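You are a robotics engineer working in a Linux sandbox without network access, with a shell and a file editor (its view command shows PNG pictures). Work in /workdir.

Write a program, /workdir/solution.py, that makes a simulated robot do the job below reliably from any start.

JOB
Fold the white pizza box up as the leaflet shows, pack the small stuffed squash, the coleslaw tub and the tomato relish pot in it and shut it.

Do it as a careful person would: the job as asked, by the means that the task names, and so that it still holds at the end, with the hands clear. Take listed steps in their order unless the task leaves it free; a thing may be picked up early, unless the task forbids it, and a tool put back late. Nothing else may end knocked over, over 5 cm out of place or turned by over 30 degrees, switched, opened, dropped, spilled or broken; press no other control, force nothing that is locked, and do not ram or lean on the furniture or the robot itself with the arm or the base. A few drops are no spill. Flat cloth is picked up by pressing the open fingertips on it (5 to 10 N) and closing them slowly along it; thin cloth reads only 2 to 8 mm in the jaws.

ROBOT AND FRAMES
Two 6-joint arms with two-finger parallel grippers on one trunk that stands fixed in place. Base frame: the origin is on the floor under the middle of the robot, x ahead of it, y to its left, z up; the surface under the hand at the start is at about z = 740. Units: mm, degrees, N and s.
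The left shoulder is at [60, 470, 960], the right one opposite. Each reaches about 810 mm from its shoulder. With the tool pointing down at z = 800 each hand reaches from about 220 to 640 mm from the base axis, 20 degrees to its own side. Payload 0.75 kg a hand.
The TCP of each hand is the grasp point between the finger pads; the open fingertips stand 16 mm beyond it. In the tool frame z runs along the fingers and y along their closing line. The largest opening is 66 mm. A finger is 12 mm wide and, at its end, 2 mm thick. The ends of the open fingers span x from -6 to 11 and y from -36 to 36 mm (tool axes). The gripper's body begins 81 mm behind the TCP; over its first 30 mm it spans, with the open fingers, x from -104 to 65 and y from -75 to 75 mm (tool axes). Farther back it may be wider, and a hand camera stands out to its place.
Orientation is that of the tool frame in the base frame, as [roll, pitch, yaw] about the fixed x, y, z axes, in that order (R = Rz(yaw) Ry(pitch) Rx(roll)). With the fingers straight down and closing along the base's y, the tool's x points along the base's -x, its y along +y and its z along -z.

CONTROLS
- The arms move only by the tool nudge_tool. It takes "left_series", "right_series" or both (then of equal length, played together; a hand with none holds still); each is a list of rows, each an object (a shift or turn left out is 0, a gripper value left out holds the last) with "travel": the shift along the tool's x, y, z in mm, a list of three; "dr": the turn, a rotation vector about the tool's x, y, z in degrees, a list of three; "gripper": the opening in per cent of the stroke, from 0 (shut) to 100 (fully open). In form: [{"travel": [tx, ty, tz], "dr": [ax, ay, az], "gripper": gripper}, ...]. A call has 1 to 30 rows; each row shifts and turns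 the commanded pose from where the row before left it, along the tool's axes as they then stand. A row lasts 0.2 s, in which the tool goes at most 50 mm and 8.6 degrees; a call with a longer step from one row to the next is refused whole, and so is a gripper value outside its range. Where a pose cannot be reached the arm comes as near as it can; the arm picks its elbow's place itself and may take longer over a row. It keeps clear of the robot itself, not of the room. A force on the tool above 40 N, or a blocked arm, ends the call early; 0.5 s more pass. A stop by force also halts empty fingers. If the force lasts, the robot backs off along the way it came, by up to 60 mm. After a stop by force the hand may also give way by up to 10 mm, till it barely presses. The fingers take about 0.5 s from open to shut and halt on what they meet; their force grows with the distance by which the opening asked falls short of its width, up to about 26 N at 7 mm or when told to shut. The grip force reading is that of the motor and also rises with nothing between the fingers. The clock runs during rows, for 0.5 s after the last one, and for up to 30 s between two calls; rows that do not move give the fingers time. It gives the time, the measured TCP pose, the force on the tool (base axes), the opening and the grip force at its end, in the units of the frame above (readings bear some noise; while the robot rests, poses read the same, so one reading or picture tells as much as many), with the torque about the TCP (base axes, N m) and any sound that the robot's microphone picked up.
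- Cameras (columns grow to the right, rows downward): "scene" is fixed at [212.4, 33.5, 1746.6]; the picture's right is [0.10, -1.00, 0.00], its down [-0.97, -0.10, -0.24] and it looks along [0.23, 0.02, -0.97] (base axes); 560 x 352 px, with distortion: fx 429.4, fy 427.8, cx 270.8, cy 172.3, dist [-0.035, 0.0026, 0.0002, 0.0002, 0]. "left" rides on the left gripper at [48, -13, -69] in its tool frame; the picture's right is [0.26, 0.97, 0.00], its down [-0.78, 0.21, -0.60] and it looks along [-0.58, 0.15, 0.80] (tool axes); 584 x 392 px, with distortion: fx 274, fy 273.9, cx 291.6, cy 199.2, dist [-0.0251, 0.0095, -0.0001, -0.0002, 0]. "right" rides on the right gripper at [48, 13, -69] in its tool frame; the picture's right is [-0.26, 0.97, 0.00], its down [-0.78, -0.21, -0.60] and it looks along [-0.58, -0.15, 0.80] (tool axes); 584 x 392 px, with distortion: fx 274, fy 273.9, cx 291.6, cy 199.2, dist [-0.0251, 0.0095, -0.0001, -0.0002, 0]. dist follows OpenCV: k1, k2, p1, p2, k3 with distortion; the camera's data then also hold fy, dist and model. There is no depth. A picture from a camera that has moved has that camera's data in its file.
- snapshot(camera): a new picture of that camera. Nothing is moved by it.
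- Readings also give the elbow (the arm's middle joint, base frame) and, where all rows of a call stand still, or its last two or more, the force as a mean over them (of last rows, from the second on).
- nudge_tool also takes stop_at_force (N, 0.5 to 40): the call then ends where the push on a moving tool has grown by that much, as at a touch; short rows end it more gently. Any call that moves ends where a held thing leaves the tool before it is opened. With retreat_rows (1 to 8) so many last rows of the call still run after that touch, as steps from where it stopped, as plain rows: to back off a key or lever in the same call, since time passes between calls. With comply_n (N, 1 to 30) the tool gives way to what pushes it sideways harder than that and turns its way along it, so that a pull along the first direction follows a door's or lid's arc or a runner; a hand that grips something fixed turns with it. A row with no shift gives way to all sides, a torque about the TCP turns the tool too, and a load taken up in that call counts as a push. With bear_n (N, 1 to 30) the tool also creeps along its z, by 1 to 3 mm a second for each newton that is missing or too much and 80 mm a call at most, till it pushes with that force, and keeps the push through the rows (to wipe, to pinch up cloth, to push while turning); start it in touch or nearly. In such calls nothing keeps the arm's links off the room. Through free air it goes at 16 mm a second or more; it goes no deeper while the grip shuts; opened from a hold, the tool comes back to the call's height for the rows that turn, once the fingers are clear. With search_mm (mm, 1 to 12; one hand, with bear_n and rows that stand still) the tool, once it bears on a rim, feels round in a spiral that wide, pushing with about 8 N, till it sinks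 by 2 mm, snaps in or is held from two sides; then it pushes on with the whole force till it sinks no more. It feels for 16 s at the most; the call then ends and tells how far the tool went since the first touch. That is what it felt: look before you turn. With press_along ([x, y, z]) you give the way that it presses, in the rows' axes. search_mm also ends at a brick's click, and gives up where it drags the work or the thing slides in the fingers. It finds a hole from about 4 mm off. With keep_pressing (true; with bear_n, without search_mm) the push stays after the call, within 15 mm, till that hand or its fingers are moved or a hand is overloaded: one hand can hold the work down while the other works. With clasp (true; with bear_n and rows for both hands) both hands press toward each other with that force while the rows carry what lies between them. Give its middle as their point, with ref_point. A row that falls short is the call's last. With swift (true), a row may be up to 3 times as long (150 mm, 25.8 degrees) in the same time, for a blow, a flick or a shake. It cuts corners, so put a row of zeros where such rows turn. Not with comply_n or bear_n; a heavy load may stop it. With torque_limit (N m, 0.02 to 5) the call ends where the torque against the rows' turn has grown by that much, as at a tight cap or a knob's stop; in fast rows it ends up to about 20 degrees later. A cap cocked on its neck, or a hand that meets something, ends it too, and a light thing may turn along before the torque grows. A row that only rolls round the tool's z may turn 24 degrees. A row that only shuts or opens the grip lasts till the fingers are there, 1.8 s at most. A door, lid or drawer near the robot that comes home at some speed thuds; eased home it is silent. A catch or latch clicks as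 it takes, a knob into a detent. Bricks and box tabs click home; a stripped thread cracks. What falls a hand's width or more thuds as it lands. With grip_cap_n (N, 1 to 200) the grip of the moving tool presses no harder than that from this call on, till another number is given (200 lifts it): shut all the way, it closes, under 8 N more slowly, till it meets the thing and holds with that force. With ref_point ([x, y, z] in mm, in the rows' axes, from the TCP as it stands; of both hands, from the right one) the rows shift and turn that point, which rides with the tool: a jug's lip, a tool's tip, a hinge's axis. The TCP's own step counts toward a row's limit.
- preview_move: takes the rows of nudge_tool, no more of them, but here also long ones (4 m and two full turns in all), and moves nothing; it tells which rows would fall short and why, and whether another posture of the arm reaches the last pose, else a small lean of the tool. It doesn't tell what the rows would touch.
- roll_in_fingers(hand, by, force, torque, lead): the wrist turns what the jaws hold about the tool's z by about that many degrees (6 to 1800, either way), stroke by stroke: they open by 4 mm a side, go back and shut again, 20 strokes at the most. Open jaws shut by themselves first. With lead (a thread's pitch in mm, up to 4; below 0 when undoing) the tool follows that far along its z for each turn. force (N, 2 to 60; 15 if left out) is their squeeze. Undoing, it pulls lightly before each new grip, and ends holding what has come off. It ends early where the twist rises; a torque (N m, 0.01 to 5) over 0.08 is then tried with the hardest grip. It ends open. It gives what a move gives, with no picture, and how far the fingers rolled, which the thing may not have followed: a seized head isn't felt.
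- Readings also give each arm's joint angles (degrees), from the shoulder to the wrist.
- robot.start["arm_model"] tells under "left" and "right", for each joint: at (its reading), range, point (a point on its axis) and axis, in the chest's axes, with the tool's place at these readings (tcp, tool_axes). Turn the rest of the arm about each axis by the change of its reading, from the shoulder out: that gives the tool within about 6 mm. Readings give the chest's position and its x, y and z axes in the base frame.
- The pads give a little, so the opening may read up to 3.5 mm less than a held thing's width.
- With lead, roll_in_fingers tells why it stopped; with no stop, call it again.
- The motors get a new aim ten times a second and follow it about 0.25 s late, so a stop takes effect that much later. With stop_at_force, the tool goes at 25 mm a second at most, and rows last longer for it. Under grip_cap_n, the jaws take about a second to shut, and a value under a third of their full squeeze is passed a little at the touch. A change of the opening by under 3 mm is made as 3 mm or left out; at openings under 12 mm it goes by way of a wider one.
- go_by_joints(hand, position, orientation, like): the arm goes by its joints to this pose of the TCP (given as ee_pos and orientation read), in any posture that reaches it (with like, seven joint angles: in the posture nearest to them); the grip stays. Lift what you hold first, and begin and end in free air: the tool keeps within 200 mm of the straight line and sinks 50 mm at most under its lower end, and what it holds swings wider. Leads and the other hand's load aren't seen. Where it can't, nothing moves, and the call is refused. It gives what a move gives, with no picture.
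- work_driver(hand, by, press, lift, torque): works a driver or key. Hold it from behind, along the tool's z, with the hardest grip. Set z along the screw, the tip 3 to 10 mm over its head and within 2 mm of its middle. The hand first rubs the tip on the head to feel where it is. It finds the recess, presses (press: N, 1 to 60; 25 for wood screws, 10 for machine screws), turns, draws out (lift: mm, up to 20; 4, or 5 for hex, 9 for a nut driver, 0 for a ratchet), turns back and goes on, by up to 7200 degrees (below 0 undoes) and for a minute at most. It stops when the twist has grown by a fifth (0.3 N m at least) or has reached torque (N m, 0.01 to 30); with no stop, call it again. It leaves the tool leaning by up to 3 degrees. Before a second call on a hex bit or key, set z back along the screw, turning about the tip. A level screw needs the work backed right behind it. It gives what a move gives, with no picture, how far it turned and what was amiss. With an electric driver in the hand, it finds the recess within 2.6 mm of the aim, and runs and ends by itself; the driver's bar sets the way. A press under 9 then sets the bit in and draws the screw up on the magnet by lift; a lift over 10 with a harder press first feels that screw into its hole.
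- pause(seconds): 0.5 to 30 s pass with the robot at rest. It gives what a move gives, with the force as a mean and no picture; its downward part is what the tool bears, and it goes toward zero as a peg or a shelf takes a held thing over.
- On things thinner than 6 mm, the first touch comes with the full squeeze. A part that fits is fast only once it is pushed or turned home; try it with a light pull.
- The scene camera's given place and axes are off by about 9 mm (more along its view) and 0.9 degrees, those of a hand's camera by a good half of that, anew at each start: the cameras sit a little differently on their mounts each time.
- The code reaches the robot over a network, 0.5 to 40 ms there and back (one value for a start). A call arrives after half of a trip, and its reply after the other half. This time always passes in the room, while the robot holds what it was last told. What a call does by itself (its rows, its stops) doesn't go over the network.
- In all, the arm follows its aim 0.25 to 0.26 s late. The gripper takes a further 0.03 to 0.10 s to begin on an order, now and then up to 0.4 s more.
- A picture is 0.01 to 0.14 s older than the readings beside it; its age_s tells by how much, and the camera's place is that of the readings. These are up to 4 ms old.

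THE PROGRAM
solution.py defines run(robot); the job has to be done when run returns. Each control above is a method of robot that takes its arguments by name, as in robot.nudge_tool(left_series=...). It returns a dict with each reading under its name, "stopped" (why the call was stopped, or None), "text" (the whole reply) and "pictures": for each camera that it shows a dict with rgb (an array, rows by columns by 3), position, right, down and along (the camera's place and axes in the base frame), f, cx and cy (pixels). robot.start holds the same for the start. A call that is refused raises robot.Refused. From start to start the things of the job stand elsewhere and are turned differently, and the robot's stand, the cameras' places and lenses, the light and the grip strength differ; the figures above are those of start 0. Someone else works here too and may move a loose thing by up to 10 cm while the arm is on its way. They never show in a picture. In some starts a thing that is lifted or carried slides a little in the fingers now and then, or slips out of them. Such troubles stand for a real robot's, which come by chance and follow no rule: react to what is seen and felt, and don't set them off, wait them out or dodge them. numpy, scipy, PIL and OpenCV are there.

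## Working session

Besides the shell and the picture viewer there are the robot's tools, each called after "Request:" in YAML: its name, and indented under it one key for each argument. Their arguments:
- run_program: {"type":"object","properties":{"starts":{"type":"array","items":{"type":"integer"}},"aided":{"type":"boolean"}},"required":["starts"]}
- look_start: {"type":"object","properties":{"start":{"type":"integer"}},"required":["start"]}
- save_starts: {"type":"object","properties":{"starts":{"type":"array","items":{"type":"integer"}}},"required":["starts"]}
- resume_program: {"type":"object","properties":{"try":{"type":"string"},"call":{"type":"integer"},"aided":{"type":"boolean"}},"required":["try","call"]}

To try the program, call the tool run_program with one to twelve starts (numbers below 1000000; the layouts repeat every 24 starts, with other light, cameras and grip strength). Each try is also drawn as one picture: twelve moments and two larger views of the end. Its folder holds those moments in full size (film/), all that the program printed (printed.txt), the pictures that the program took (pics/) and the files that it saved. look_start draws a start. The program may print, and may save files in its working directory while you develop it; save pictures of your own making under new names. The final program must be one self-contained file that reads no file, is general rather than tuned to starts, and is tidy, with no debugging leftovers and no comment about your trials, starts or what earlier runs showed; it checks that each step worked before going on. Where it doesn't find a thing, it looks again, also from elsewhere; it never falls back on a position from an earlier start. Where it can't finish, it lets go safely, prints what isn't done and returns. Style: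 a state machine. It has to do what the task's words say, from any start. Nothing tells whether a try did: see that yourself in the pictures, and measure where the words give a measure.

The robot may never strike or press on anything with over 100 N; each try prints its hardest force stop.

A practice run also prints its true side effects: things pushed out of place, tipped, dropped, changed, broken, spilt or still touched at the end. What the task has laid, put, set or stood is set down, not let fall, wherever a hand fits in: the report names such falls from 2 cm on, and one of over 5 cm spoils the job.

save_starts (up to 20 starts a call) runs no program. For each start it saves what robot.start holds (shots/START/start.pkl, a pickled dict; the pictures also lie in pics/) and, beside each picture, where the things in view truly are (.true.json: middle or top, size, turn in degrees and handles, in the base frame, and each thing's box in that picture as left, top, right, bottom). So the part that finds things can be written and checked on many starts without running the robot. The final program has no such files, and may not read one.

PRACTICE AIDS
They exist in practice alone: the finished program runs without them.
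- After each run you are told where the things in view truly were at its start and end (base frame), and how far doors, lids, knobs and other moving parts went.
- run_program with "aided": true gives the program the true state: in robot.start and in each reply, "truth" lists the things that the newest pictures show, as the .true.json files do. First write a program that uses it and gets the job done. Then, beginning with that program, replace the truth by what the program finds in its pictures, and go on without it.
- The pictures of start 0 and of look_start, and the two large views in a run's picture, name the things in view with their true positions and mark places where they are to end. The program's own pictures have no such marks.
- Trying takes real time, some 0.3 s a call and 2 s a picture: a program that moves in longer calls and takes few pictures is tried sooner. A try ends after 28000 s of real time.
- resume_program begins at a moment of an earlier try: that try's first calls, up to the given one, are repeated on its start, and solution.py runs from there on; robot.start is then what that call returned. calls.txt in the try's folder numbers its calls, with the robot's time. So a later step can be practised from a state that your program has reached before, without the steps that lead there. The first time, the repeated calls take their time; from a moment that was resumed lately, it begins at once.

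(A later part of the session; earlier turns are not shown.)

```bash
cd /workdir; sed -n '/call 451 t/,/call 512 t/p' runs/089_start12/out.txt | cut -c1-175 | grep -v "travel\|home_in" | sed 's/nfe 8.*~[0-9.]* //' | tail -42; echo;  sed -n '/call 314 t/,/call 334 t/p' runs/089_start18/out.txt | cut -c1-175 | grep -v "travel\|home_in"
```

```text
  LOOK 100 right FAILED box 544,-459 -89
  LOOK 101 right 106 0.78 blur 1.1 moved [6.3 -5.7] 2.0 err [-2.7 2.4] 1.0 rise 1.5 [0.1 -0.0] 1.4s
 STEP Stroke {'crease': 'fwg', 'finger': -1, 'middle': array([97.3, -207.0, 2.8])} margin 50 at [546.3 -456.3] -88 cpu 8.9
  LOOK 102 right 56 0.67 blur 1.0 moved [1.8 0.6] -0.2 err [-0.8 3.0] 0.8 rise 0.9 [0.3 0.0] 1.5s
   472 rock:1328<land r e [0.8 -2.6 0.0] tip [78.3 -205.7 7.6] F [3.0 5.5 14.9] op 65.9/0 box 544,-459 -89
   473 rock:1330<land r e [-0.5 -4.1 -0.2] tip [76.9 -206.3 2.6] F [-0.0 -0.9 19.9] op 65.9/0 box 544,-459 -89
  LOOK 103 right 19 0.75 blur 1.3 moved [1.4 0.7] -0.3 err [0.5 3.7] 0.5 rise 0.0 [-0.1 0.1] 0.4s
   475 land:1319<carry_out r e [-0.5 -4.1 0.2] tip [76.9 -206.2 2.7] F [3.9 -1.5 30.1] op 65.1/0 box 544,-459 -89
   476 bend:1345<carry_out r e [-0.3 -4.3 0.2] tip [73.1 -207.8 3.1] F [5.2 3.2 23.8] op 62.4/11 box 544,-459 -88
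   477 bend:1346<carry_out r e [0.2 -4.2 -0.0] tip [73.1 -207.6 2.5] F [-0.1 -4.0 37.1] op 61.6/10 fwg=18 box 544,-459 -88
   478 bend:1346<carry_out r e [-2.9 -4.3 -0.8] tip [73.1 -207.9 3.1] F [-2.8 -1.7 20.5] op 51.5/0 fwg=4 box 544,-460 -88
   479 bend:1346<carry_out r e [-3.5 -4.1 -1.8] tip [73.3 -207.8 3.4] F [-5.5 -6.9 26.3] op 46.4/0 box 544,-460 -88
   480 straighten:1375<carry_out r e [1.7 -1.3 0.6] tip [73.5 -206.6 2.9] F [0.2 -1.9 26.1] op 65.5/0 box 545,-461 -88
   481 withdraw:1158<carry_out r e [1.8 -4.9 -1.2] tip [70.4 -211.4 87.1] F [-0.2 1.3 -3.1] op 65.5/0 fw=38 box 547,-460 -88
  LOOK 104 right 57 0.70 blur 1.0 moved [0.3 1.5] 0.5 err [-0.2 2.2] -0.0 rise -0.0 [0.0 0.1] 2.4s
  LOOK 105 right 95 0.71 blur 1.1 moved [-1.1 0.3] 0.1 err [-1.2 2.5] 0.1 rise 0.3 [0.1 0.1] 2.0s
== bend_flaps call 484 t 765 cpu 69 angles ns=71 fs=86 nfe=88 ffe=85 nbe=90 fbe=91 fw=72 wt=84 iw=95 fwg=11 fl=104
 STEP Stroke {'crease': 'fwg', 'finger': -1, 'middle': array([97.3, -207.0, 2.8])} margin 51 at [549.5 -458.7] -88 cpu 0.0
  LOOK 106 right 62 0.71 blur 0.9 moved [0.6 0.2] -0.1 err [-0.6 2.7] 0.0 rise 1.0 [0.2 -0.0] 1.6s
   490 touch:1173<land r e [-1.4 -4.3 0.3] tip [72.4 -208.6 3.2] F [1.6 0.4 5.8] op 65.5/0 box 547,-460 -88
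  LOOK 107 right 19 0.80 blur 1.3 moved [0.2 0.2] 0.0 err [-0.4 2.9] 0.1 rise 0.1 [-0.1 -0.0] 0.4s
   492 land:1319<carry_out r e [-0.2 -4.3 -0.6] tip [72.6 -208.2 2.3] F [2.0 -1.6 28.4] op 65.1/0 box 547,-460 -88
   493 bend:1345<carry_out r e [0.1 -4.4 -0.6] tip [72.5 -208.3 2.3] F [3.1 1.0 21.7] op 64.4/11 box 547,-460 -88
   494 bend:1346<carry_out r e [0.7 -4.6 -0.2] tip [72.8 -208.4 2.0] F [-2.7 -8.3 37.1] op 62.8/11 fwg=21 box 547,-460 -88
   495 bend:1346<carry_out r e [-0.8 -3.4 -1.2] tip [73.8 -208.1 2.7] F [-5.0 -3.2 16.4] op 51.1/0 fwg=5 box 548,-462 -88
   496 bend:1346<carry_out r e [-0.7 -2.8 -2.5] tip [73.8 -207.4 2.7] F [-6.0 -8.9 24.5] op 45.2/0 box 548,-463 -88
   497 straighten:1375<carry_out r e [5.5 0.2 -0.1] tip [74.3 -206.8 2.2] F [1.6 -4.1 22.0] op 65.5/0 fw=41 box 550,-464 -88
   498 withdraw:1158<carry_out r e [4.1 -4.9 -0.1] tip [65.8 -214.4 89.3] F [-0.0 -0.6 -2.2] op 65.9/0 ns=71 fs=85 fw=43 box 552,-463 -87
  LOOK 108 right 61 0.74 blur 1.1 moved [2.6 4.4] 0.6 err [-1.0 2.4] -0.3 rise -0.1 [0.1 0.2] 2.2s
== bend_flaps call 499 t 786 cpu 73 angles ns=71 fs=86 nfe=88 ffe=85 nbe=90 fbe=93 fw=72 wt=84 iw=95 fwg=16 fl=104
 STEP Stroke {'crease': 'fwg', 'finger': -1, 'middle': array([97.3, -207.0, 2.8])} margin 52 at [554.3 -461.9] -87 cpu 0.0
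  LOOK 109 right 62 0.73 blur 1.0 moved [-0.5 -0.3] 0.2 err [-1.5 2.1] -0.2 rise 0.2 [0.0 -0.0] 1.6s
   505 touch:1173<land r e [-1.4 -1.4 0.2] tip [73.2 -205.1 3.0] F [1.7 1.7 11.5] op 65.9/0 box 552,-463 -88
  LOOK 110 right 13 0.65 blur 1.5 moved [0.7 -0.1] -0.3 err [-0.8 2.0] 0.6 rise 0.0 [-0.0 0.2] 0.3s
   507 land:1319<carry_out r e [-0.2 -0.6 -0.4] tip [73.5 -204.9 2.3] F [5.0 -0.4 32.2] op 65.1/0 box 552,-463 -88
   508 bend:1345<carry_out r e [0.5 -1.1 0.0] tip [73.4 -205.4 2.7] F [6.8 6.0 13.8] op 64.7/12 box 552,-463 -88
  STOP stopped in row 4 (right hand): the force on the tool passed its limit at 49 N (the readings are from after the
   509 bend:1346<carry_out r e [0.0 0.0 0.0] tip [72.7 -205.5 3.0] F [1.1 0.6 6.3] op 65.5/0 fwg=9 box 552,-463 -88
   510 straighten:1375<carry_out r e [-0.5 -0.4 -0.7] tip [73.3 -204.9 2.4] F [0.5 -2.3 25.4] op 64.7/4 box 552,-463 -88
   511 withdraw:1158<carry_out r e [-2.4 -3.5 -3.4] tip [70.4 -208.8 86.4] F [-0.3 -0.6 -3.4] op 62.8/0 fwg=12 box 553,-461 -88
  LOOK 111 right 58 0.73 blur 1.1 moved [-1.9 1.6] -0.2 err [-0.8 2.5] 0.3 rise 0.6 [0.1 -0.3] 1.9s
== bend_flaps call 512 t 803 cpu 77 angles ns=71 fs=85 nfe=88 ffe=85 nbe=90 fbe=93 fw=72 wt=83 iw=95 fwg=20 fl=104

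== raise_front call 314 t 494 cpu 36 angles ns=86 fs=79 nfe=72 ffe=71 nbe=68 fbe=66 fw=17 wt=76 iw=5
 STEP WallStroke {'crease': 'fw', 'finger': 1, 'middle': array([15.0, 86.6, 2.8])} margin 50 at [425.0 -408.7] -18 cpu 0.0
  LOOK 72 right 63 0.86 blur 1.1 moved [0.1 0.1] 0.1 err [-0.9 -0.0] 0.2 rise 0.2 [0.0 0.0] ns 86(81)~5.0 nfe 72(72)~5.0 wt 75(72)~2.5 iw 4(10)~2.9 0.5s
   320 touch:1173<land r e [-0.7 -1.3 0.3] tip [13.3 70.7 3.1] F [0.6 1.4 21.3] op 65.5/0 box 426,-409 -18
  LOOK 73 right 14 0.81 blur 1.0 moved [0.4 0.6] 0.2 err [-0.5 0.6] 0.4 rise 0.1 [-0.1 -0.2] ns 86(81)~5.0 nfe 72(72)~5.0 iw 4(10)~2.9 0.2s
   322 land:1319<carry_out r e [-0.8 -0.7 -0.0] tip [13.4 70.6 2.9] F [7.5 8.8 27.5] op 64.7/0 box 426,-409 -18
   323 bend:1345<bend r e [-1.9 -1.5 -0.2] tip [14.4 70.6 2.7] F [8.3 8.6 18.4] op 63.2/11 box 425,-410 -17
   324 bend:1346<bend r e [-3.2 -2.6 -0.1] tip [14.5 71.7 2.6] F [-0.5 0.9 28.9] op 60.1/10 fw=36 box 423,-412 -17
   325 bend:1346<bend r e [-3.9 -1.9 -0.4] tip [13.5 78.1 3.6] F [-1.3 1.1 19.4] op 51.5/5 ns=76 fs=75 nfe=77 ffe=76 fbe=68 fw=52 box 422,-415 -17
   326 bend:1346<bend r e [-3.3 2.9 -1.2] tip [14.5 85.7 4.1] F [-0.6 3.2 21.3] op 45.2/3 nfe=81 ffe=81 fw=63 box 421,-417 -17
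   327 bend:1386<carry_out r e [-3.2 5.7 1.2] tip [14.3 86.4 3.8] F [-3.2 2.5 18.1] op 48.8/4 nfe=72 ffe=71 fw=39 wt=86 box 421,-417 -17
   328 bend:1386<carry_out r e [-5.2 8.4 2.3] tip [13.8 88.2 3.5] F [-0.2 4.9 19.0] op 47.6/14 fw=24 wt=90 box 420,-421 -16
   329 bend:1386<carry_out r e [-6.1 9.4 1.1] tip [14.0 88.9 2.7] F [-1.2 7.0 23.3] op 47.6/14 fw=11 box 416,-425 -17 z743 t1
   330 bend:1386<carry_out r e [-6.8 9.0 0.9] tip [14.4 88.7 2.9] F [0.0 4.8 24.8] op 47.6/13 fw=8 box 416,-427 -16 z743 t1
   332 straighten:1375<carry_out r e [-5.8 -4.7 -0.6] tip [13.5 89.4 2.8] F [-4.6 -2.8 21.8] op 65.9/1 fw=13 wt=72 box 416,-431 -16 z742 t1
   333 withdraw:1158<carry_out r e [-4.0 -1.4 -1.0] tip [10.2 83.3 116.9] F [0.7 0.5 -2.7] op 65.5/0 fw=18 box 423,-427 -16
  LOOK 74 right 72 0.89 blur 1.3 moved [2.8 -18.3] 1.6 err [-0.3 0.4] 0.0 rise -0.2 [0.1 -0.0] ns 86(76)~5.0 fs 76(75)~0.8 nfe 72(72)~5.0 ffe 71(71)~0.5 fw 21(18)~1.2 wt 68(72
== raise_front call 334 t 541 cpu 38 angles ns=86 fs=76 nfe=72 ffe=71 nbe=68 fbe=66 fw=21 wt=68 iw=10
```

```bash
cd /workdir; wc -l src/*.py dev/hook.py; cat build.sh; cat src/a_geom.py src/b_arm.py
```

```text
   91 src/a_geom.py
  334 src/b_arm.py
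  172 src/c_card.py
  261 src/d_see.py
  101 src/e_room.py
  264 src/f_work.py
  312 src/g_fold.py
   73 src/j_main.py
  110 dev/hook.py
 1718 total
#!/bin/bash
# build.sh [dev file]: core.py = library for offline tests; solution.py = library (+ dev hook)
cd /workdir; cat src/*.py > dev/core.py; cat src/*.py ${1:+dev/$1.py} > solution.py
"""Fold the pizza box, pack the food into it and shut it.

The box is followed with a hinged model that is fitted to the edges in the pictures.
The right hand folds, the left hand packs, and both tuck the lid's wings in.
Lengths are in mm, angles in degrees and forces in N.
"""
import collections
import copy
import itertools
from typing import NamedTuple

import cv2
import numpy as np
from scipy.optimize import least_squares
from scipy.spatial.transform import Rotation

X, Y, Z = np.eye(3)
NOWHERE = np.zeros(3)
TABLE = 740.0


class Setback(Exception):
    """A step could not be carried out; it may be tried again."""


# ---------------------------------------------------------------- geometry

def sind(a):
    return np.sin(np.radians(a))


def cosd(a):
    return np.cos(np.radians(a))


def atand(y, x):
    return np.degrees(np.arctan2(y, x))


def vec(*values):
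    return np.array(values, float)


def norm(v):
    return np.linalg.norm(v, axis=-1)


def unit(v):
    return np.asarray(v, float) / norm(v)[..., None]


def wrap(a):
    return (a + 180) % 360 - 180


def turn(rotvec):
    return Rotation.from_rotvec(np.array(rotvec, float), degrees=True).as_matrix()


def rotvec(matrix):
    return Rotation.from_matrix(matrix).as_rotvec(degrees=True)


def about(axis, angle):
    """Rotation about the x, y or z axis (0, 1, 2) by an angle or an array of angles."""
    c, s = cosd(angle), sind(angle)
    i, j = (axis + 1) % 3, (axis + 2) % 3
    matrix = np.zeros(np.shape(c) + (3, 3))
    matrix[..., axis, axis] = 1
    matrix[..., i, i] = matrix[..., j, j] = c
    matrix[..., j, i], matrix[..., i, j] = s, -s
    return matrix


def squared_up(matrix):
    u, _, v = np.linalg.svd(matrix)
    return u @ v


def frame(along, closing):
    """Tool orientation with the fingers along one direction, closing along the other."""
    z = unit(along)
    y = unit(np.asarray(closing, float) - z * (z @ closing))
    return np.column_stack([np.cross(y, z), y, z])


def lean(heading, tilt):
    """Tool orientation with the camera facing a heading and the fingers tilted toward it."""
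    ahead = vec(cosd(heading), sind(heading), 0)
    return frame(ahead * sind(tilt) - Z * cosd(tilt), np.cross(Z, ahead))


# ---------------------------------------------------------------- arms

OPEN = 66.0
UPPER_ARM, FOREARM, HAND_LENGTH, ELBOW_OFFSET = 305.94, 300.0, 200.0, 11.31
SHOULDER = {1: vec(60, -470, 960), -1: vec(60, 470, 960)}
JOINT_LOW = vec(-174, -103, 25, -174, 8, -174)
JOINT_HIGH = vec(174, 69, 176, 174, 125, 174)
BACKLASH = vec(.14, .66, .4, .1, .2, .15)
COMPLIANCE = vec(.8, .17, .3, .6, .25, 1.5)  # degrees per N m
PLATFORM_FRONT, PLATFORM_TOP = 172.0, 842.0
HULL = np.array([(x, y * s, z) for x, y, z in [(3, 36, 15), (0, 49, -30), (0, 58, -55), (0, 76, -81), (40, 53, -81),
                                                (57, 10, -81), (-40, 53, -81), (-104, 35, -105), (-104, 35, -160),
                                                (70, 50, -160)] for s in (-1, 1)], float)


def off_platform(points):
    """How far points are from the platform that the robot stands on."""
    return np.maximum(points[..., 0] - PLATFORM_FRONT, 3 * (points[..., 2] - PLATFORM_TOP))


def fingertip(finger, width):
    """End of a finger (+1 or -1 along the tool's y, 0 midway) in the tool frame."""
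    return vec(3.1, finger * width / 2, 14.6)


def nominal_mount(side):
    """Place and axes (right, down, along) of a hand's camera in the tool frame."""
    axes = np.array([[-.259 * side, .966, 0], [-.776, -.208 * side, -.596], [-.576, -.154 * side, .803]])
    return vec(48, 13 * side, -69), squared_up(axes.T)


class Way(NamedTuple):
    """A waypoint: where a fingertip is to be, and how the hand stands and pushes there."""
    point: np.ndarray
    axes: np.ndarray
    width: float = OPEN
    finger: int = 0
    push: np.ndarray = NOWHERE
    grip: float = None  # the opening to ask for, where it is less than the width held

    def tcp(self):
        return self.point - self.axes @ fingertip(self.finger, self.width)

    def shifted(self, by):
        return self._replace(point=self.point + by)

    def placed(self, box):
        """This waypoint of the box's frame in the room."""
        return self._replace(point=box.at(*self.point), axes=box.axes @ self.axes, push=box.axes @ self.push)


def forward(side, joints):
    q = np.moveaxis(joints, -1, 0)
    waist = about(2, side * q[0])
    elbow = SHOULDER[side] + UPPER_ARM * (waist @ about(1, q[1] + ELBOW_OFFSET))[..., 2]
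    forearm = waist @ about(1, q[1] + q[2])
    axes = forearm @ about(2, side * q[3]) @ about(1, q[4]) @ about(2, side * q[5])
    return elbow + FOREARM * forearm[..., 2] + HAND_LENGTH * axes[..., 2], axes


def inverse(side, tcp, axes):
    """Joint angles for a pose or an array of poses; out of reach, the elbow comes out straight."""
    wrist = tcp - HAND_LENGTH * axes[..., 2] - SHOULDER[side]
    waist = atand(wrist[..., 1], wrist[..., 0])
    c = np.clip((norm(wrist) ** 2 - UPPER_ARM ** 2 - FOREARM ** 2) / (2 * UPPER_ARM * FOREARM), -1, 1)
    bend = np.degrees(np.arccos(c))
    upper = atand(norm(wrist[..., :2]), wrist[..., 2]) - atand(FOREARM * sind(bend), UPPER_ARM + FOREARM * c)
    m = np.swapaxes(about(2, waist) @ about(1, upper + bend), -1, -2) @ axes
    return np.stack([side * waist, upper - ELBOW_OFFSET, bend + ELBOW_OFFSET,
                     side * atand(m[..., 1, 2], m[..., 0, 2]),
                     np.degrees(np.arccos(np.clip(m[..., 2, 2], -1, 1))),
                     side * atand(m[..., 2, 1], -m[..., 2, 0])], -1)


def sag(side, q, push):
    """How far the joints must be driven on for the fingertips to push with this force."""
    tcp = forward(side, q)[0]
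    levers = np.array([forward(side, q + step)[0] - tcp for step in np.eye(6) * .01])
    return COMPLIANCE * (levers @ push) / 1000 / np.radians(.01)


class Aim(NamedTuple):
    """What a hand has been told."""
    joints: np.ndarray
    sent: tuple
    width: float
    grip: float
    play: np.ndarray = np.zeros(6)
    sag: np.ndarray = np.zeros(6)
    push: np.ndarray = NOWHERE


class Hand:
    """One arm: its readings, its calibration and the rows that take it along waypoints."""

    def __init__(self, name, reading):
        self.name = name
        self.side = 1 if name == "right" else -1
        self.camera = nominal_mount(self.side)
        self.offsets, self.shift = np.zeros(6), NOWHERE
        self.rise, self.twist = 0, np.eye(3)  # what the last picture or touch adds to the calibration
        self.caution = 0  # reach that is given up after moves have fallen short
        self.read(reading)
        self.restart()

    def read(self, reading):
        self.reading = (vec(*reading[self.name + "_ee_pos"]),
                        Rotation.from_euler("xyz", reading[self.name + "_orientation"], degrees=True).as_matrix())
        self.opening = reading[self.name + "_opening"]
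        self.force = vec(*reading[self.name + "_contact_force"])
        self.joints = inverse(self.side, *self.reading)

    def restart(self):
        """After a stop the robot takes the measured pose as its command."""
        self.aim = Aim(self.joints, self.reading, self.opening, self.opening)
        self.bias, self.bias_gain = np.zeros(6), np.ones(6)

    def pose(self, joints=None):
        tcp, axes = forward(self.side, (self.joints if joints is None else joints) + self.offsets)
        return tcp + self.shift + self.rise * Z, self.twist @ axes

    def solve(self, tcp, axes):
        return inverse(self.side, tcp - self.shift - self.rise * Z, self.twist.T @ axes) - self.offsets

    def spare(self, tcps, axes):
        """About how many mm the joints have to spare along a row of poses, or along each of many rows."""
        q = self.solve(tcps, axes)
        read_tcps, read_axes = forward(self.side, q)
        spare = np.minimum(np.minimum(q - JOINT_LOW, JOINT_HIGH - q) * [3, 6, 1.7, 2, 2, 2],
                           off_platform(read_tcps[..., None, :] + HULL @ np.swapaxes(read_axes, -1, -2)).min(-1)[..., None] - 2)
        return spare.min((-2, -1)) - self.caution - 500 * (np.abs(np.diff(q, axis=-2)).max((-2, -1), initial=0) > 150)

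    def tip(self, finger=0):
        tcp, axes = self.pose()
        return tcp + axes @ fingertip(finger, self.opening)

    def here(self):
        """The present aim as a waypoint."""
        tcp, axes = self.pose(self.aim.joints)
        return Way(tcp + axes @ fingertip(0, self.aim.width), axes, self.aim.width,
                   grip=self.aim.grip if self.aim.grip < self.aim.width - 3 else None)

    def calibrate(self, sightings, box, known):
        """Fit the joints' offsets to pairs of joint readings and fits of a box that lay still. Returns that box.

        Unless its place is known, it is taken to lie where the readings put it on average.
        """
        relative = [(fit.box.local(fit.view.pivot), fit.box.axes.T @ fit.view.axes @ self.camera[1].T, 1 / max(fit.blur, 1.5))
                    for _, fit in sightings]
        read = np.mean([forward(self.side, joints)[0] for joints, _ in sightings], 0)

        def misfit(x):
            there, poses = box.moved(x[9:11], x[11]), [forward(self.side, joints + x[:6]) for joints, _ in sightings]
            errors = [weight * np.append(there.at(*tcp) - pose[0] - x[6:9], 3 * rotvec(there.axes @ axes @ pose[1].T))
                      for (tcp, axes, weight), pose in zip(relative, poses)]
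            away = np.mean([tcp for tcp, _ in poses], 0) + x[6:9] - read
            return np.concatenate([*errors, x[:6] / [1.5, 3, 3, 3, 3, 4], x[6:9] / 20, x[9:] * [1, 1, 4] if known else away[:2]])

        result = least_squares(misfit, np.zeros(12), loss="soft_l1", f_scale=1.5)
        if np.sqrt(np.mean(result.fun[:6 * len(sightings)] ** 2)) > 2.5:
            raise Setback(f"the {self.name} camera's pictures disagree")
        self.offsets, self.shift = result.x[:6], result.x[6:9]
        self.rise, self.twist = 0, np.eye(3)
        return box.moved(result.x[9:11], result.x[11])

    def learn_bias(self):
        """At rest in free air, what the joints fall short by is added to later commands."""
        if norm(self.force) < 9:
            taken_up = np.abs(self.aim.play) > .95 * BACKLASH
            self.bias = self.bias + taken_up * self.bias_gain * (self.aim.joints - self.joints)
            self.bias_gain = np.where(taken_up, .6, self.bias_gain)

    def settle(self, push):
        """Take the pose that the hand has got to as its aim, and what it was told beyond that as this push."""
        self.aim = self.aim._replace(joints=self.joints, push=push, sag=sag(self.side, self.joints, push))
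        self.bias = inverse(self.side, *self.aim.sent) - self.joints - self.aim.play - self.aim.sag

    def rows(self, ways, step, swing):
        """Rows for the waypoints, each with the aim that holds after it."""
        aim, due, rows = self.aim, self.aim.grip, []
        for way in ways:
            start, (tcp, axes) = aim, self.pose(aim.joints)
            spin, point = rotvec(axes.T @ way.axes), tcp + axes @ fingertip(way.finger, aim.width)
            loaded = np.any(way.push) or np.any(aim.push)
            count = max(norm(way.tcp() - tcp) / step, norm(spin) / swing, norm(way.push - aim.push) / 7,
                        abs(way.width - aim.width) / (11 if loaded else OPEN), 1)
            count = int(np.ceil(count - 1e-6))
            for u in np.arange(1, count + 1) / count:
                target = Way(point + u * (way.point - point), axes @ turn(spin * u),
                             start.width + u * (way.width - start.width), way.finger,
                             (1 - u) * start.push + u * way.push)
                row, aim = self._row(aim, target)
                aim = self._with_grip(row, aim, due if way.grip is None else way.grip, 3)
                due = target.width if way.grip is None else way.grip
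                rows.append((row, aim))
        row = {"travel": [0, 0, 0]}
        aim = self._with_grip(row, aim, due, 2)
        return rows + [(row, aim)] * ("gripper" in row)

    def _row(self, aim, way):
        """One row, with the joints' play and sag under the push added to the command."""
        q = self.solve(way.tcp(), way.axes)
        beyond = np.maximum(JOINT_LOW - q, q - JOINT_HIGH)
        if np.any((beyond > 0) & (beyond > np.maximum(JOINT_LOW - aim.joints, aim.joints - JOINT_HIGH) + .2)):
            raise Setback(f"the {self.name} arm does not reach there")
        give = sag(self.side, q, way.push) if np.any(way.push) else np.zeros(6)
        play = np.clip(aim.play + 1.5 * (q - aim.joints), -BACKLASH, BACKLASH)
        play = np.clip(play + 1.5 * (give - aim.sag), -BACKLASH, BACKLASH)
        tcp, axes = forward(self.side, q + give + play + self.bias)
        sent_tcp, sent_axes = aim.sent
        travel, spin = sent_axes.T @ (tcp - sent_tcp), rotvec(sent_axes.T @ axes)
        excess = max(1, norm(spin) / 8.5, norm(travel) / 49)
        travel, spin = travel / excess, spin / excess
        sent = sent_tcp + sent_axes @ travel, sent_axes @ turn(spin)
        return {"travel": travel.tolist(), "dr": spin.tolist()}, Aim(q, sent, way.width, aim.grip, play, give, way.push)

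    @staticmethod
    def _with_grip(row, aim, opening, least):
        opening = OPEN if opening > OPEN - 3.5 else max(opening, 0)
        if abs(opening - aim.grip) < least:
            return aim
        row["gripper"] = float(100 * opening / OPEN)
        return aim._replace(grip=opening)


class Body:
    """Both hands and the robot's calls."""

    def __init__(self, robot):
        self.robot = robot
        self.left, self.right = Hand("left", robot.start), Hand("right", robot.start)
        self.hands = {-1: self.left, 1: self.right}
        self.heard = ""

    def _take(self, reply):
        for hand in self.hands.values():
            hand.read(reply)
        self.heard += "".join(line for line in reply["text"].splitlines() if line.startswith("heard"))

    def wait(self, seconds):
        self._take(self.robot.pause(seconds=seconds))

    def picture(self, camera):
        return self.robot.snapshot(camera=camera)["pictures"][camera]

    def go(self, paths, step=35, swing=8, free=False, **options):
        """Take each hand along its waypoints; tells whether the move ran to its end."""
        series = {hand: hand.rows(ways, step, swing) for hand, ways in paths.items()}
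        length = max(map(len, series.values()))
        for rows in series.values():
            rows += [({"travel": [0, 0, 0]}, rows[-1][1])] * (length - len(rows))
        for first in range(0, length, 30):
            parts = {hand: rows[first:first + 30] for hand, rows in series.items()}
            reply = self.robot.nudge_tool(**{hand.name + "_series": [row for row, _ in rows]
                                             for hand, rows in parts.items()}, **options)
            self._take(reply)
            for hand, rows in parts.items():
                hand.aim = rows[-1][1]
            fell_short = "out of reach" in reply["text"]
            if reply["stopped"] or fell_short:
                for hand in parts:
                    hand.restart()
                    hand.caution += 4 * fell_short
                if fell_short:
                    raise Setback("a move fell short")
                return False
        if free:
            for hand in series:
                hand.learn_bias()
        return True

    def move(self, hand, ways, **options):
        return self.go({hand: ways}, **options)

    def bear(self, hand, ways, each=3, **options):
        """Waypoints under load, a few to a call, with the robot keeping up the downward push."""
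        for first in range(0, len(ways), each):
            part = ways[first:first + each]
            press = -part[-1].push[2]
            keep = {"bear_n": float(press - 4), "press_along": (-part[len(part) // 2].axes[2]).tolist()}
            if not self.move(hand, part, swing=6, **(keep if press >= 18 and hand.aim.push[2] < -12 else {}), **options):
                return False
        return True

    def glide(self, hand, ways, **options):
        """A move through free air, which nothing should stop."""
        if not self.move(hand, ways, free=True, **options):
            raise Setback(f"the {hand.name} hand met something")

    def home_in(self, hand, ways, within=1.5):
        """Glide along the waypoints and take out what the hand then stands beside the last one."""
        self.glide(hand, ways)
        for _ in range(2):
            if norm((hand.pose()[0] - ways[-1].tcp()) * [1, 1, .5]) > within and norm(hand.force) < 9:
                hand.bias = hand.bias + .8 * (hand.aim.joints - hand.joints)
                self.move(hand, ways[-1:])

    def route(self, hand, way, height):
        """Waypoints up to a height above the table, over by the joints, and down to the waypoint."""
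        start = hand.here()
        ends = [w.shifted(Z * max(0, TABLE + height - w.point[2])) for w in (start, way)]
        first, last = (np.clip(hand.solve(w.tcp(), w.axes), JOINT_LOW + 1, JOINT_HIGH - 1) for w in ends)
        ways = []
        for u in np.linspace(0, 1, int(np.abs(last - first).max() / 20) + 2):
            tcp, axes = hand.pose(first + u * (last - first))
            point = tcp + axes @ fingertip(0, 0)
            point[2] = max(point[2], min(ends[0].point[2], ends[1].point[2]) - 5)
            ways.append(start._replace(point=point, axes=axes))
        return ways + [way]

    def travel(self, hand, way, height=80):
        if norm(hand.tip(way.finger) - way.point) > 60:
            hand.rise, hand.twist = 0, np.eye(3)
        self.glide(hand, self.route(hand, way, height) + [way], step=45)

    def park(self, hands, height):
        """Draw hands back in front of their shoulders, clear of the work and of the scene camera's view."""
        spots = {hand: Way(vec(330, -540 * hand.side, 990), lean(0, 0)) for hand in hands}
        paths = {hand: self.route(hand, way, height) for hand, way in spots.items() if norm(hand.tip() - way.point) > 40}
        if paths and not self.go(paths, step=45, free=True):
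            raise Setback("a hand met something")

    def let_go(self):
        """Open the hands that are down at the work and draw them up out of it."""
        for hand in self.hands.values():
            way = hand.here()._replace(grip=None)
            if way.point[2] < TABLE + 230:
                opened = way._replace(width=min(OPEN, hand.opening + 25))
                back = opened.shifted(-30 * way.axes[:, 2])
                try:
                    self.move(hand, [opened, opened, back, back.shifted(Z * 70), back.shifted(Z * 70)._replace(width=OPEN)], step=20)
                except (Setback, self.robot.Refused):
                    hand.restart()
```

```bash
cd /workdir; cat src/c_card.py src/e_room.py
```

```text
# ---------------------------------------------------------------- the box

CARD = 2.8
SIDE_X, WALL_Y, EAR_Y, WALL = 101.5, 86.6, 83.3, 49.0
LID_X, LID_LENGTH = 97.3, 163.1
(BASE, NEAR_SIDE, FAR_SIDE, NEAR_FRONT_EAR, FAR_FRONT_EAR, NEAR_BACK_EAR, FAR_BACK_EAR,
 FRONT, TOP, INNER, BACK, LID, NEAR_WING, FAR_WING, FLAP) = range(15)
SIDES = {-1: NEAR_SIDE, 1: FAR_SIDE}
WINGS = {-1: NEAR_WING, 1: FAR_WING}
EARS = {(-1, 1): NEAR_FRONT_EAR, (1, 1): FAR_FRONT_EAR, (-1, -1): NEAR_BACK_EAR, (1, -1): FAR_BACK_EAR}


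class Panel(NamedTuple):
    """A panel of the flat blank: x points away from the robot and y to the front wall."""
    parent: int
    crease: np.ndarray
    out: np.ndarray
    outline: np.ndarray


def blank():
    def panel(parent, crease, out, outline, sx=1):
        flip = vec(sx, 1, 1)
        return Panel(parent, vec(*crease, CARD / 2) * flip, out * flip, (np.array(outline) * flip[:2])[::sx])

    def strip(near, near_y, far, far_y):
        return [(near, near_y), (far, far_y), (-far, far_y), (-near, near_y)]

    def pair(parent, crease, out, outline):
        return [panel(parent[sx] if isinstance(parent, dict) else parent, crease, out, outline, sx)
                for sx in (-1, 1)]

    return [
        panel(BASE, (0, 0), X, strip(SIDE_X, -WALL_Y, SIDE_X, WALL_Y)),
        *pair(BASE, (SIDE_X, 0), X, [(SIDE_X, -EAR_Y), (150.1, -EAR_Y), (150.1, EAR_Y), (SIDE_X, EAR_Y)]),
        *pair(SIDES, (126, EAR_Y), Y, [(104.4, EAR_Y), (148.2, EAR_Y), (148.2, 122), (138.2, 142.4), (104.4, 142.4)]),
        *pair(SIDES, (126, -EAR_Y), -Y,
              [(104.4, -140.1), (138.3, -140.1), (148.2, -120), (148.2, -EAR_Y), (104.4, -EAR_Y)]),
        panel(BASE, (0, WALL_Y), Y, strip(SIDE_X, WALL_Y, SIDE_X, 135.6)),
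        panel(FRONT, (0, 135.6), Y, strip(98.5, 135.6, 98.1, 142.4)),
        panel(TOP, (0, 142.4), Y, strip(98.1, 142.4, 95.7, 188.6)),
        panel(BASE, (0, -WALL_Y), -Y, strip(SIDE_X, -135.6, SIDE_X, -WALL_Y)),
        panel(BACK, (0, -135.6), -Y, strip(LID_X, -298.7, LID_X, -135.6)),
        *pair(LID, (LID_X, -232), X, [(LID_X, -292), (137.5, -276), (137.5, -186.5), (128.5, -169.5), (121, -158),
                                      (113, -149.5), (105, -144.5), (LID_X, -142.6)]),
        panel(LID, (0, -298.7), -Y, strip(80.4, -339.2, 92, -298.7))]


PANELS = blank()
TABS = [np.array([(39, 188.6), (73, 188.6), (73, 191.5), (39, 191.5)])[::sx] * (sx, 1) for sx in (-1, 1)]
SLOTS = [np.array([(38, 77), (38, 81.5), (74, 81.5), (74, 77)])[::sx] * (sx, 1) for sx in (-1, 1)]


def carried_by():
    """Which panels (rows) each crease (columns) carries."""
    table = np.eye(len(PANELS))
    for index, panel in enumerate(PANELS):
        table[index] = np.maximum(table[index], table[panel.parent])
    table[:, BASE] = 0
    return table


CARRIED = carried_by()


class Box(NamedTuple):
    """Where the box lies, how far each crease is bent, and how well that is known."""
    centre: np.ndarray
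    yaw: float
    angles: np.ndarray = np.zeros(len(PANELS))
    doubts: np.ndarray = np.full(len(PANELS), .7)

    @property
    def axes(self):
        return about(2, self.yaw)

    def at(self, *point):
        return self.centre + self.axes @ vec(*point)

    def local(self, point):
        return (point - self.centre) @ self.axes

    def bent(self, panel, angle, doubt):
        angles, doubts = self.angles.copy(), self.doubts.copy()
        angles[panel], doubts[panel] = angle, doubt
        return self._replace(angles=angles, doubts=doubts)

    def moved(self, shift, spin=0, pivot=None):
        pivot = self.centre if pivot is None else vec(*pivot[:2], TABLE)
        centre = pivot + about(2, spin) @ (self.centre - pivot) + vec(*shift[:2], 0)
        return self._replace(centre=centre, yaw=self.yaw + spin)

    def frames(self):
        """Origin and axes that take each panel from the flat blank to where it is."""
        bends = turn(np.cross([panel.out for panel in PANELS], Z) * self.angles[:, None])
        origins, axes = [self.centre], [self.axes]
        for panel, bend in zip(PANELS[1:], bends[1:]):
            origins.append(origins[panel.parent] + axes[panel.parent] @ (panel.crease - bend @ panel.crease))
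            axes.append(axes[panel.parent] @ bend)
        return np.array(origins), np.array(axes)


class Sheet:
    """The card as convex plates, with points along their edges and across their faces."""

    PLANES = 10

    def __init__(self):
        plates = list(enumerate(panel.outline for panel in PANELS)) + [(INNER, tab) for tab in TABS]
        self.owner = np.array([index for index, _ in plates])
        planes, marks, spots = [], [], []
        for index, outline in plates:
            sides = []
            for a, b in self._sides(outline):
                crease = self._crease(index, a, b)
                out = np.cross(unit(b - a), Z)
                sides.append((*out, out @ a, crease is None))
                for point in self._along(a, b):
                    marks.append((index, BASE, *point, *unit(b - a)))
                    if crease != index:
                        marks.append((index, crease or BASE, *(point + CARD * Z), *unit(b - a)))
            planes.append(([(*Z, CARD, 0), (*-Z, 0, 0)] + sides * 2)[:self.PLANES])
            middle = outline.mean(0)
            spots += [(index, *(middle + share * (corner - middle)), CARD / 2)
                      for corner in outline for share in (.4, .8) if np.ptp(outline, axis=0).min() > 20]
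        self.first_slot = len(marks)
        marks += [(BASE, BASE, *(point + CARD * Z), *unit(b - a))
                  for slot in SLOTS for a, b in self._sides(slot) for point in self._along(a, b)]
        planes, marks, spots = np.array(planes), np.array(marks), np.array(spots)
        self.normals, self.offsets, self.cut = planes[..., :3], planes[..., 3], planes[..., 4] > 0
        self.panel, self.valley = marks[:, 0].astype(int), marks[:, 1].astype(int)
        self.points, self.tangents = marks[:, 2:5], marks[:, 5:]
        self.spot_panel, self.spots = spots[:, 0].astype(int), spots[:, 1:]

    @staticmethod
    def _sides(outline):
        corners = np.column_stack([outline, np.zeros(len(outline))])
        return zip(corners, np.roll(corners, -1, 0))

    @staticmethod
    def _along(a, b):
        count = int(round(norm(b - a) / 8))
        return [a + (b - a) * (k + .5) / count for k in range(count)]

    @staticmethod
    def _crease(index, a, b):
        """The panel whose crease runs along this side, if any."""
        for other, panel in enumerate(PANELS):
            if other != BASE and index in (other, panel.parent):
                if max(abs((end - panel.crease) @ panel.out) for end in (a, b)) < .1:
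                    return other
        return None

    def shades(self, frames, eye, rays):
        """How far each ray goes until it meets card, and about how dark the card looks there."""
        origins, axes = frames[0][self.owner], frames[1][self.owner]
        normals = np.einsum("kij,kmj->kmi", axes, self.normals)
        room = self.offsets - np.einsum("kmi,ki->km", normals, eye - origins)
        rate = np.einsum("kmi,ni->mkn", normals.astype("f4"), rays.astype("f4"), optimize=True) + np.float32(1e-9)
        reach = room.T[..., None].astype("f4") / rate
        entries = np.where(rate < 0, reach, np.float32(-1))
        entry = entries.max(0)
        entry[(entry > np.where(rate > 0, reach, np.float32(1e9)).min(0)) | (entry < 0)] = 1e9
        plate, each = entry.argmin(0), np.arange(len(rays))
        plane = entries[:, plate, each].argmax(0)
        upward = normals[plate, np.minimum(plane, 1), 2]
        return entry[plate, each], np.where(self.cut[plate, plane], 1.3, np.minimum(.55 * (1 - upward), .75))


SHEET = Sheet()


# ---------------------------------------------------------------- the room

def outline_of(box):
    """Points along the panels' edges, in the box's own frame."""
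    origins, axes = box._replace(centre=NOWHERE, yaw=0).frames()
    panel = SHEET.panel[::9]
    return origins[panel] + np.einsum("nij,nj->ni", axes[panel], SHEET.points[::9])


def hull_of(way):
    """Points on the outside of a hand that stands at a waypoint."""
    narrowing = np.sign(HULL[:, 1]) * (HULL[:, 2] > -60) * (OPEN - way.width) / 2
    return way.tcp() + (HULL - np.outer(narrowing, Y)) @ way.axes.T


class Places(NamedTuple):
    """Many places for the box at once."""
    centres: np.ndarray
    yaws: np.ndarray

    @classmethod
    def of(cls, *boxes):
        return cls(np.array([box.centre for box in boxes]), vec(*(box.yaw for box in boxes)))

    @classmethod
    def grid(cls, yaws):
        x, y, yaw = np.array(list(itertools.product(range(300, 561, 12), range(-450, 51, 20), yaws))).T
        return cls(np.column_stack([x, y, np.full(len(x), TABLE)]), yaw)

    def some(self, which):
        return Places(self.centres[which], self.yaws[which])

    def at(self, points):
        return self.centres[:, None] + np.asarray(points, float) @ about(2, -self.yaws)


class Room:
    """A map of the table top: its near edge, the tall leaflet, and all else that is not bare."""

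    CELL = 4
    CORNER = vec(0, -1100)
    SHAPE = 260, 460

    def __init__(self, box, views):
        cells = self.CORNER + self.CELL * np.moveaxis(np.indices(self.SHAPE), 0, -1)
        cells = np.dstack([cells, np.full(self.SHAPE, TABLE)])
        bare, white, card = np.zeros((3, *self.SHAPE), "u1")
        for panel in PANELS:
            corners = np.array([box.at(*corner, 0)[:2] for corner in panel.outline])
            cv2.fillConvexPoly(card, np.int32((corners - self.CORNER) / self.CELL + .5)[:, ::-1], 1)
        for view in views:
            pixels, steep = view.pixels(cells), unit(view.eye - cells)[..., 2] > .35
            green = cv2.erode((view.green > .55).astype("f4") * (1 - view.hidden), np.ones((3, 3), "u1"))
            bright = (view.channels[0] < -np.log(110) / .3) * (1 - view.hidden)
            bare |= steep & (view.sample(green, pixels) > .5)
            white |= steep & (view.sample(bright, pixels) > .5)
        self.edge = self.CORNER[0] + self.CELL * np.argmax(bare.sum(1) > 25)
        clear = bare | self._morph(card, cv2.MORPH_DILATE, 20) | (cells[..., 0] < self.edge + 8)
        things = self._morph(1 - self._morph(clear, cv2.MORPH_CLOSE, 28), cv2.MORPH_CLOSE, 20)
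        white = self._morph(self._morph(white & things, cv2.MORPH_CLOSE, 12), cv2.MORPH_OPEN, 76)
        count, labels = cv2.connectedComponents(white)
        tall = np.zeros(self.SHAPE, "u1")
        if count > 1:
            sheet = cv2.findNonZero((labels == 1 + np.bincount(labels.ravel())[1:].argmax()).astype("u1"))
            tall = things & self._morph(cv2.fillConvexPoly(tall, cv2.convexHull(sheet), 1), cv2.MORPH_DILATE, 76)
        self.tall, self.low = self._distance(tall), self._distance(things & (1 - tall))

    def _morph(self, mask, operation, size):
        return cv2.morphologyEx(mask, operation, cv2.getStructuringElement(cv2.MORPH_ELLIPSE, (size // self.CELL,) * 2))

    def _distance(self, mask):
        """Distance from the marked cells, below zero among them."""
        outside, inside = (np.minimum(cv2.distanceTransform(m, cv2.DIST_L2, 5), 200) for m in (1 - mask, mask))
        return self.CELL * (outside - inside)

    def clearance(self, points, low=True):
        """How far points are from the robot's platform, from the leaflet, which leans back, and from low things."""
        row, column = (np.clip(((points[..., k] - self.CORNER[k]) / self.CELL + .5).astype("i4"), 0, self.SHAPE[k] - 1)
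                       for k in (0, 1))
        height = points[..., 2] - TABLE
        room = np.minimum(off_platform(points) + 6, self.tall[row, column] + .3 * height)
        return np.minimum(room, np.maximum(self.low[row, column], 2 * (height - 50)) + 10) if low else room

    def leeway(self, hand, ways, places, low=True):
        """For each place of the box, the mm that a hand has to spare along these waypoints of the box's frame."""
        spare = hand.spare(places.at([way.tcp() for way in ways]),
                           about(2, places.yaws)[:, None] @ np.array([way.axes for way in ways]))
        for way in ways:
            spare = np.minimum(spare, self.clearance(places.at(hull_of(way)), low).min(1) + 8)
        return spare

    def footing(self, points, places):
        """For each place of the box, how far from the table's near edge these points of its frame lie."""
        return places.at(points)[..., 0].min(1) - self.edge

    def berth(self, box, places):
        """For each place, the mm that the box has to spare; its flaps may overhang the table's near edge."""
        floor = [(x * SIDE_X, y * WALL_Y, 0) for x in (-1, 1) for y in (-1, 1)]
        return np.minimum(self.clearance(places.at(outline_of(box))).min(1) + 5, self.footing(floor, places) + 40)
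```

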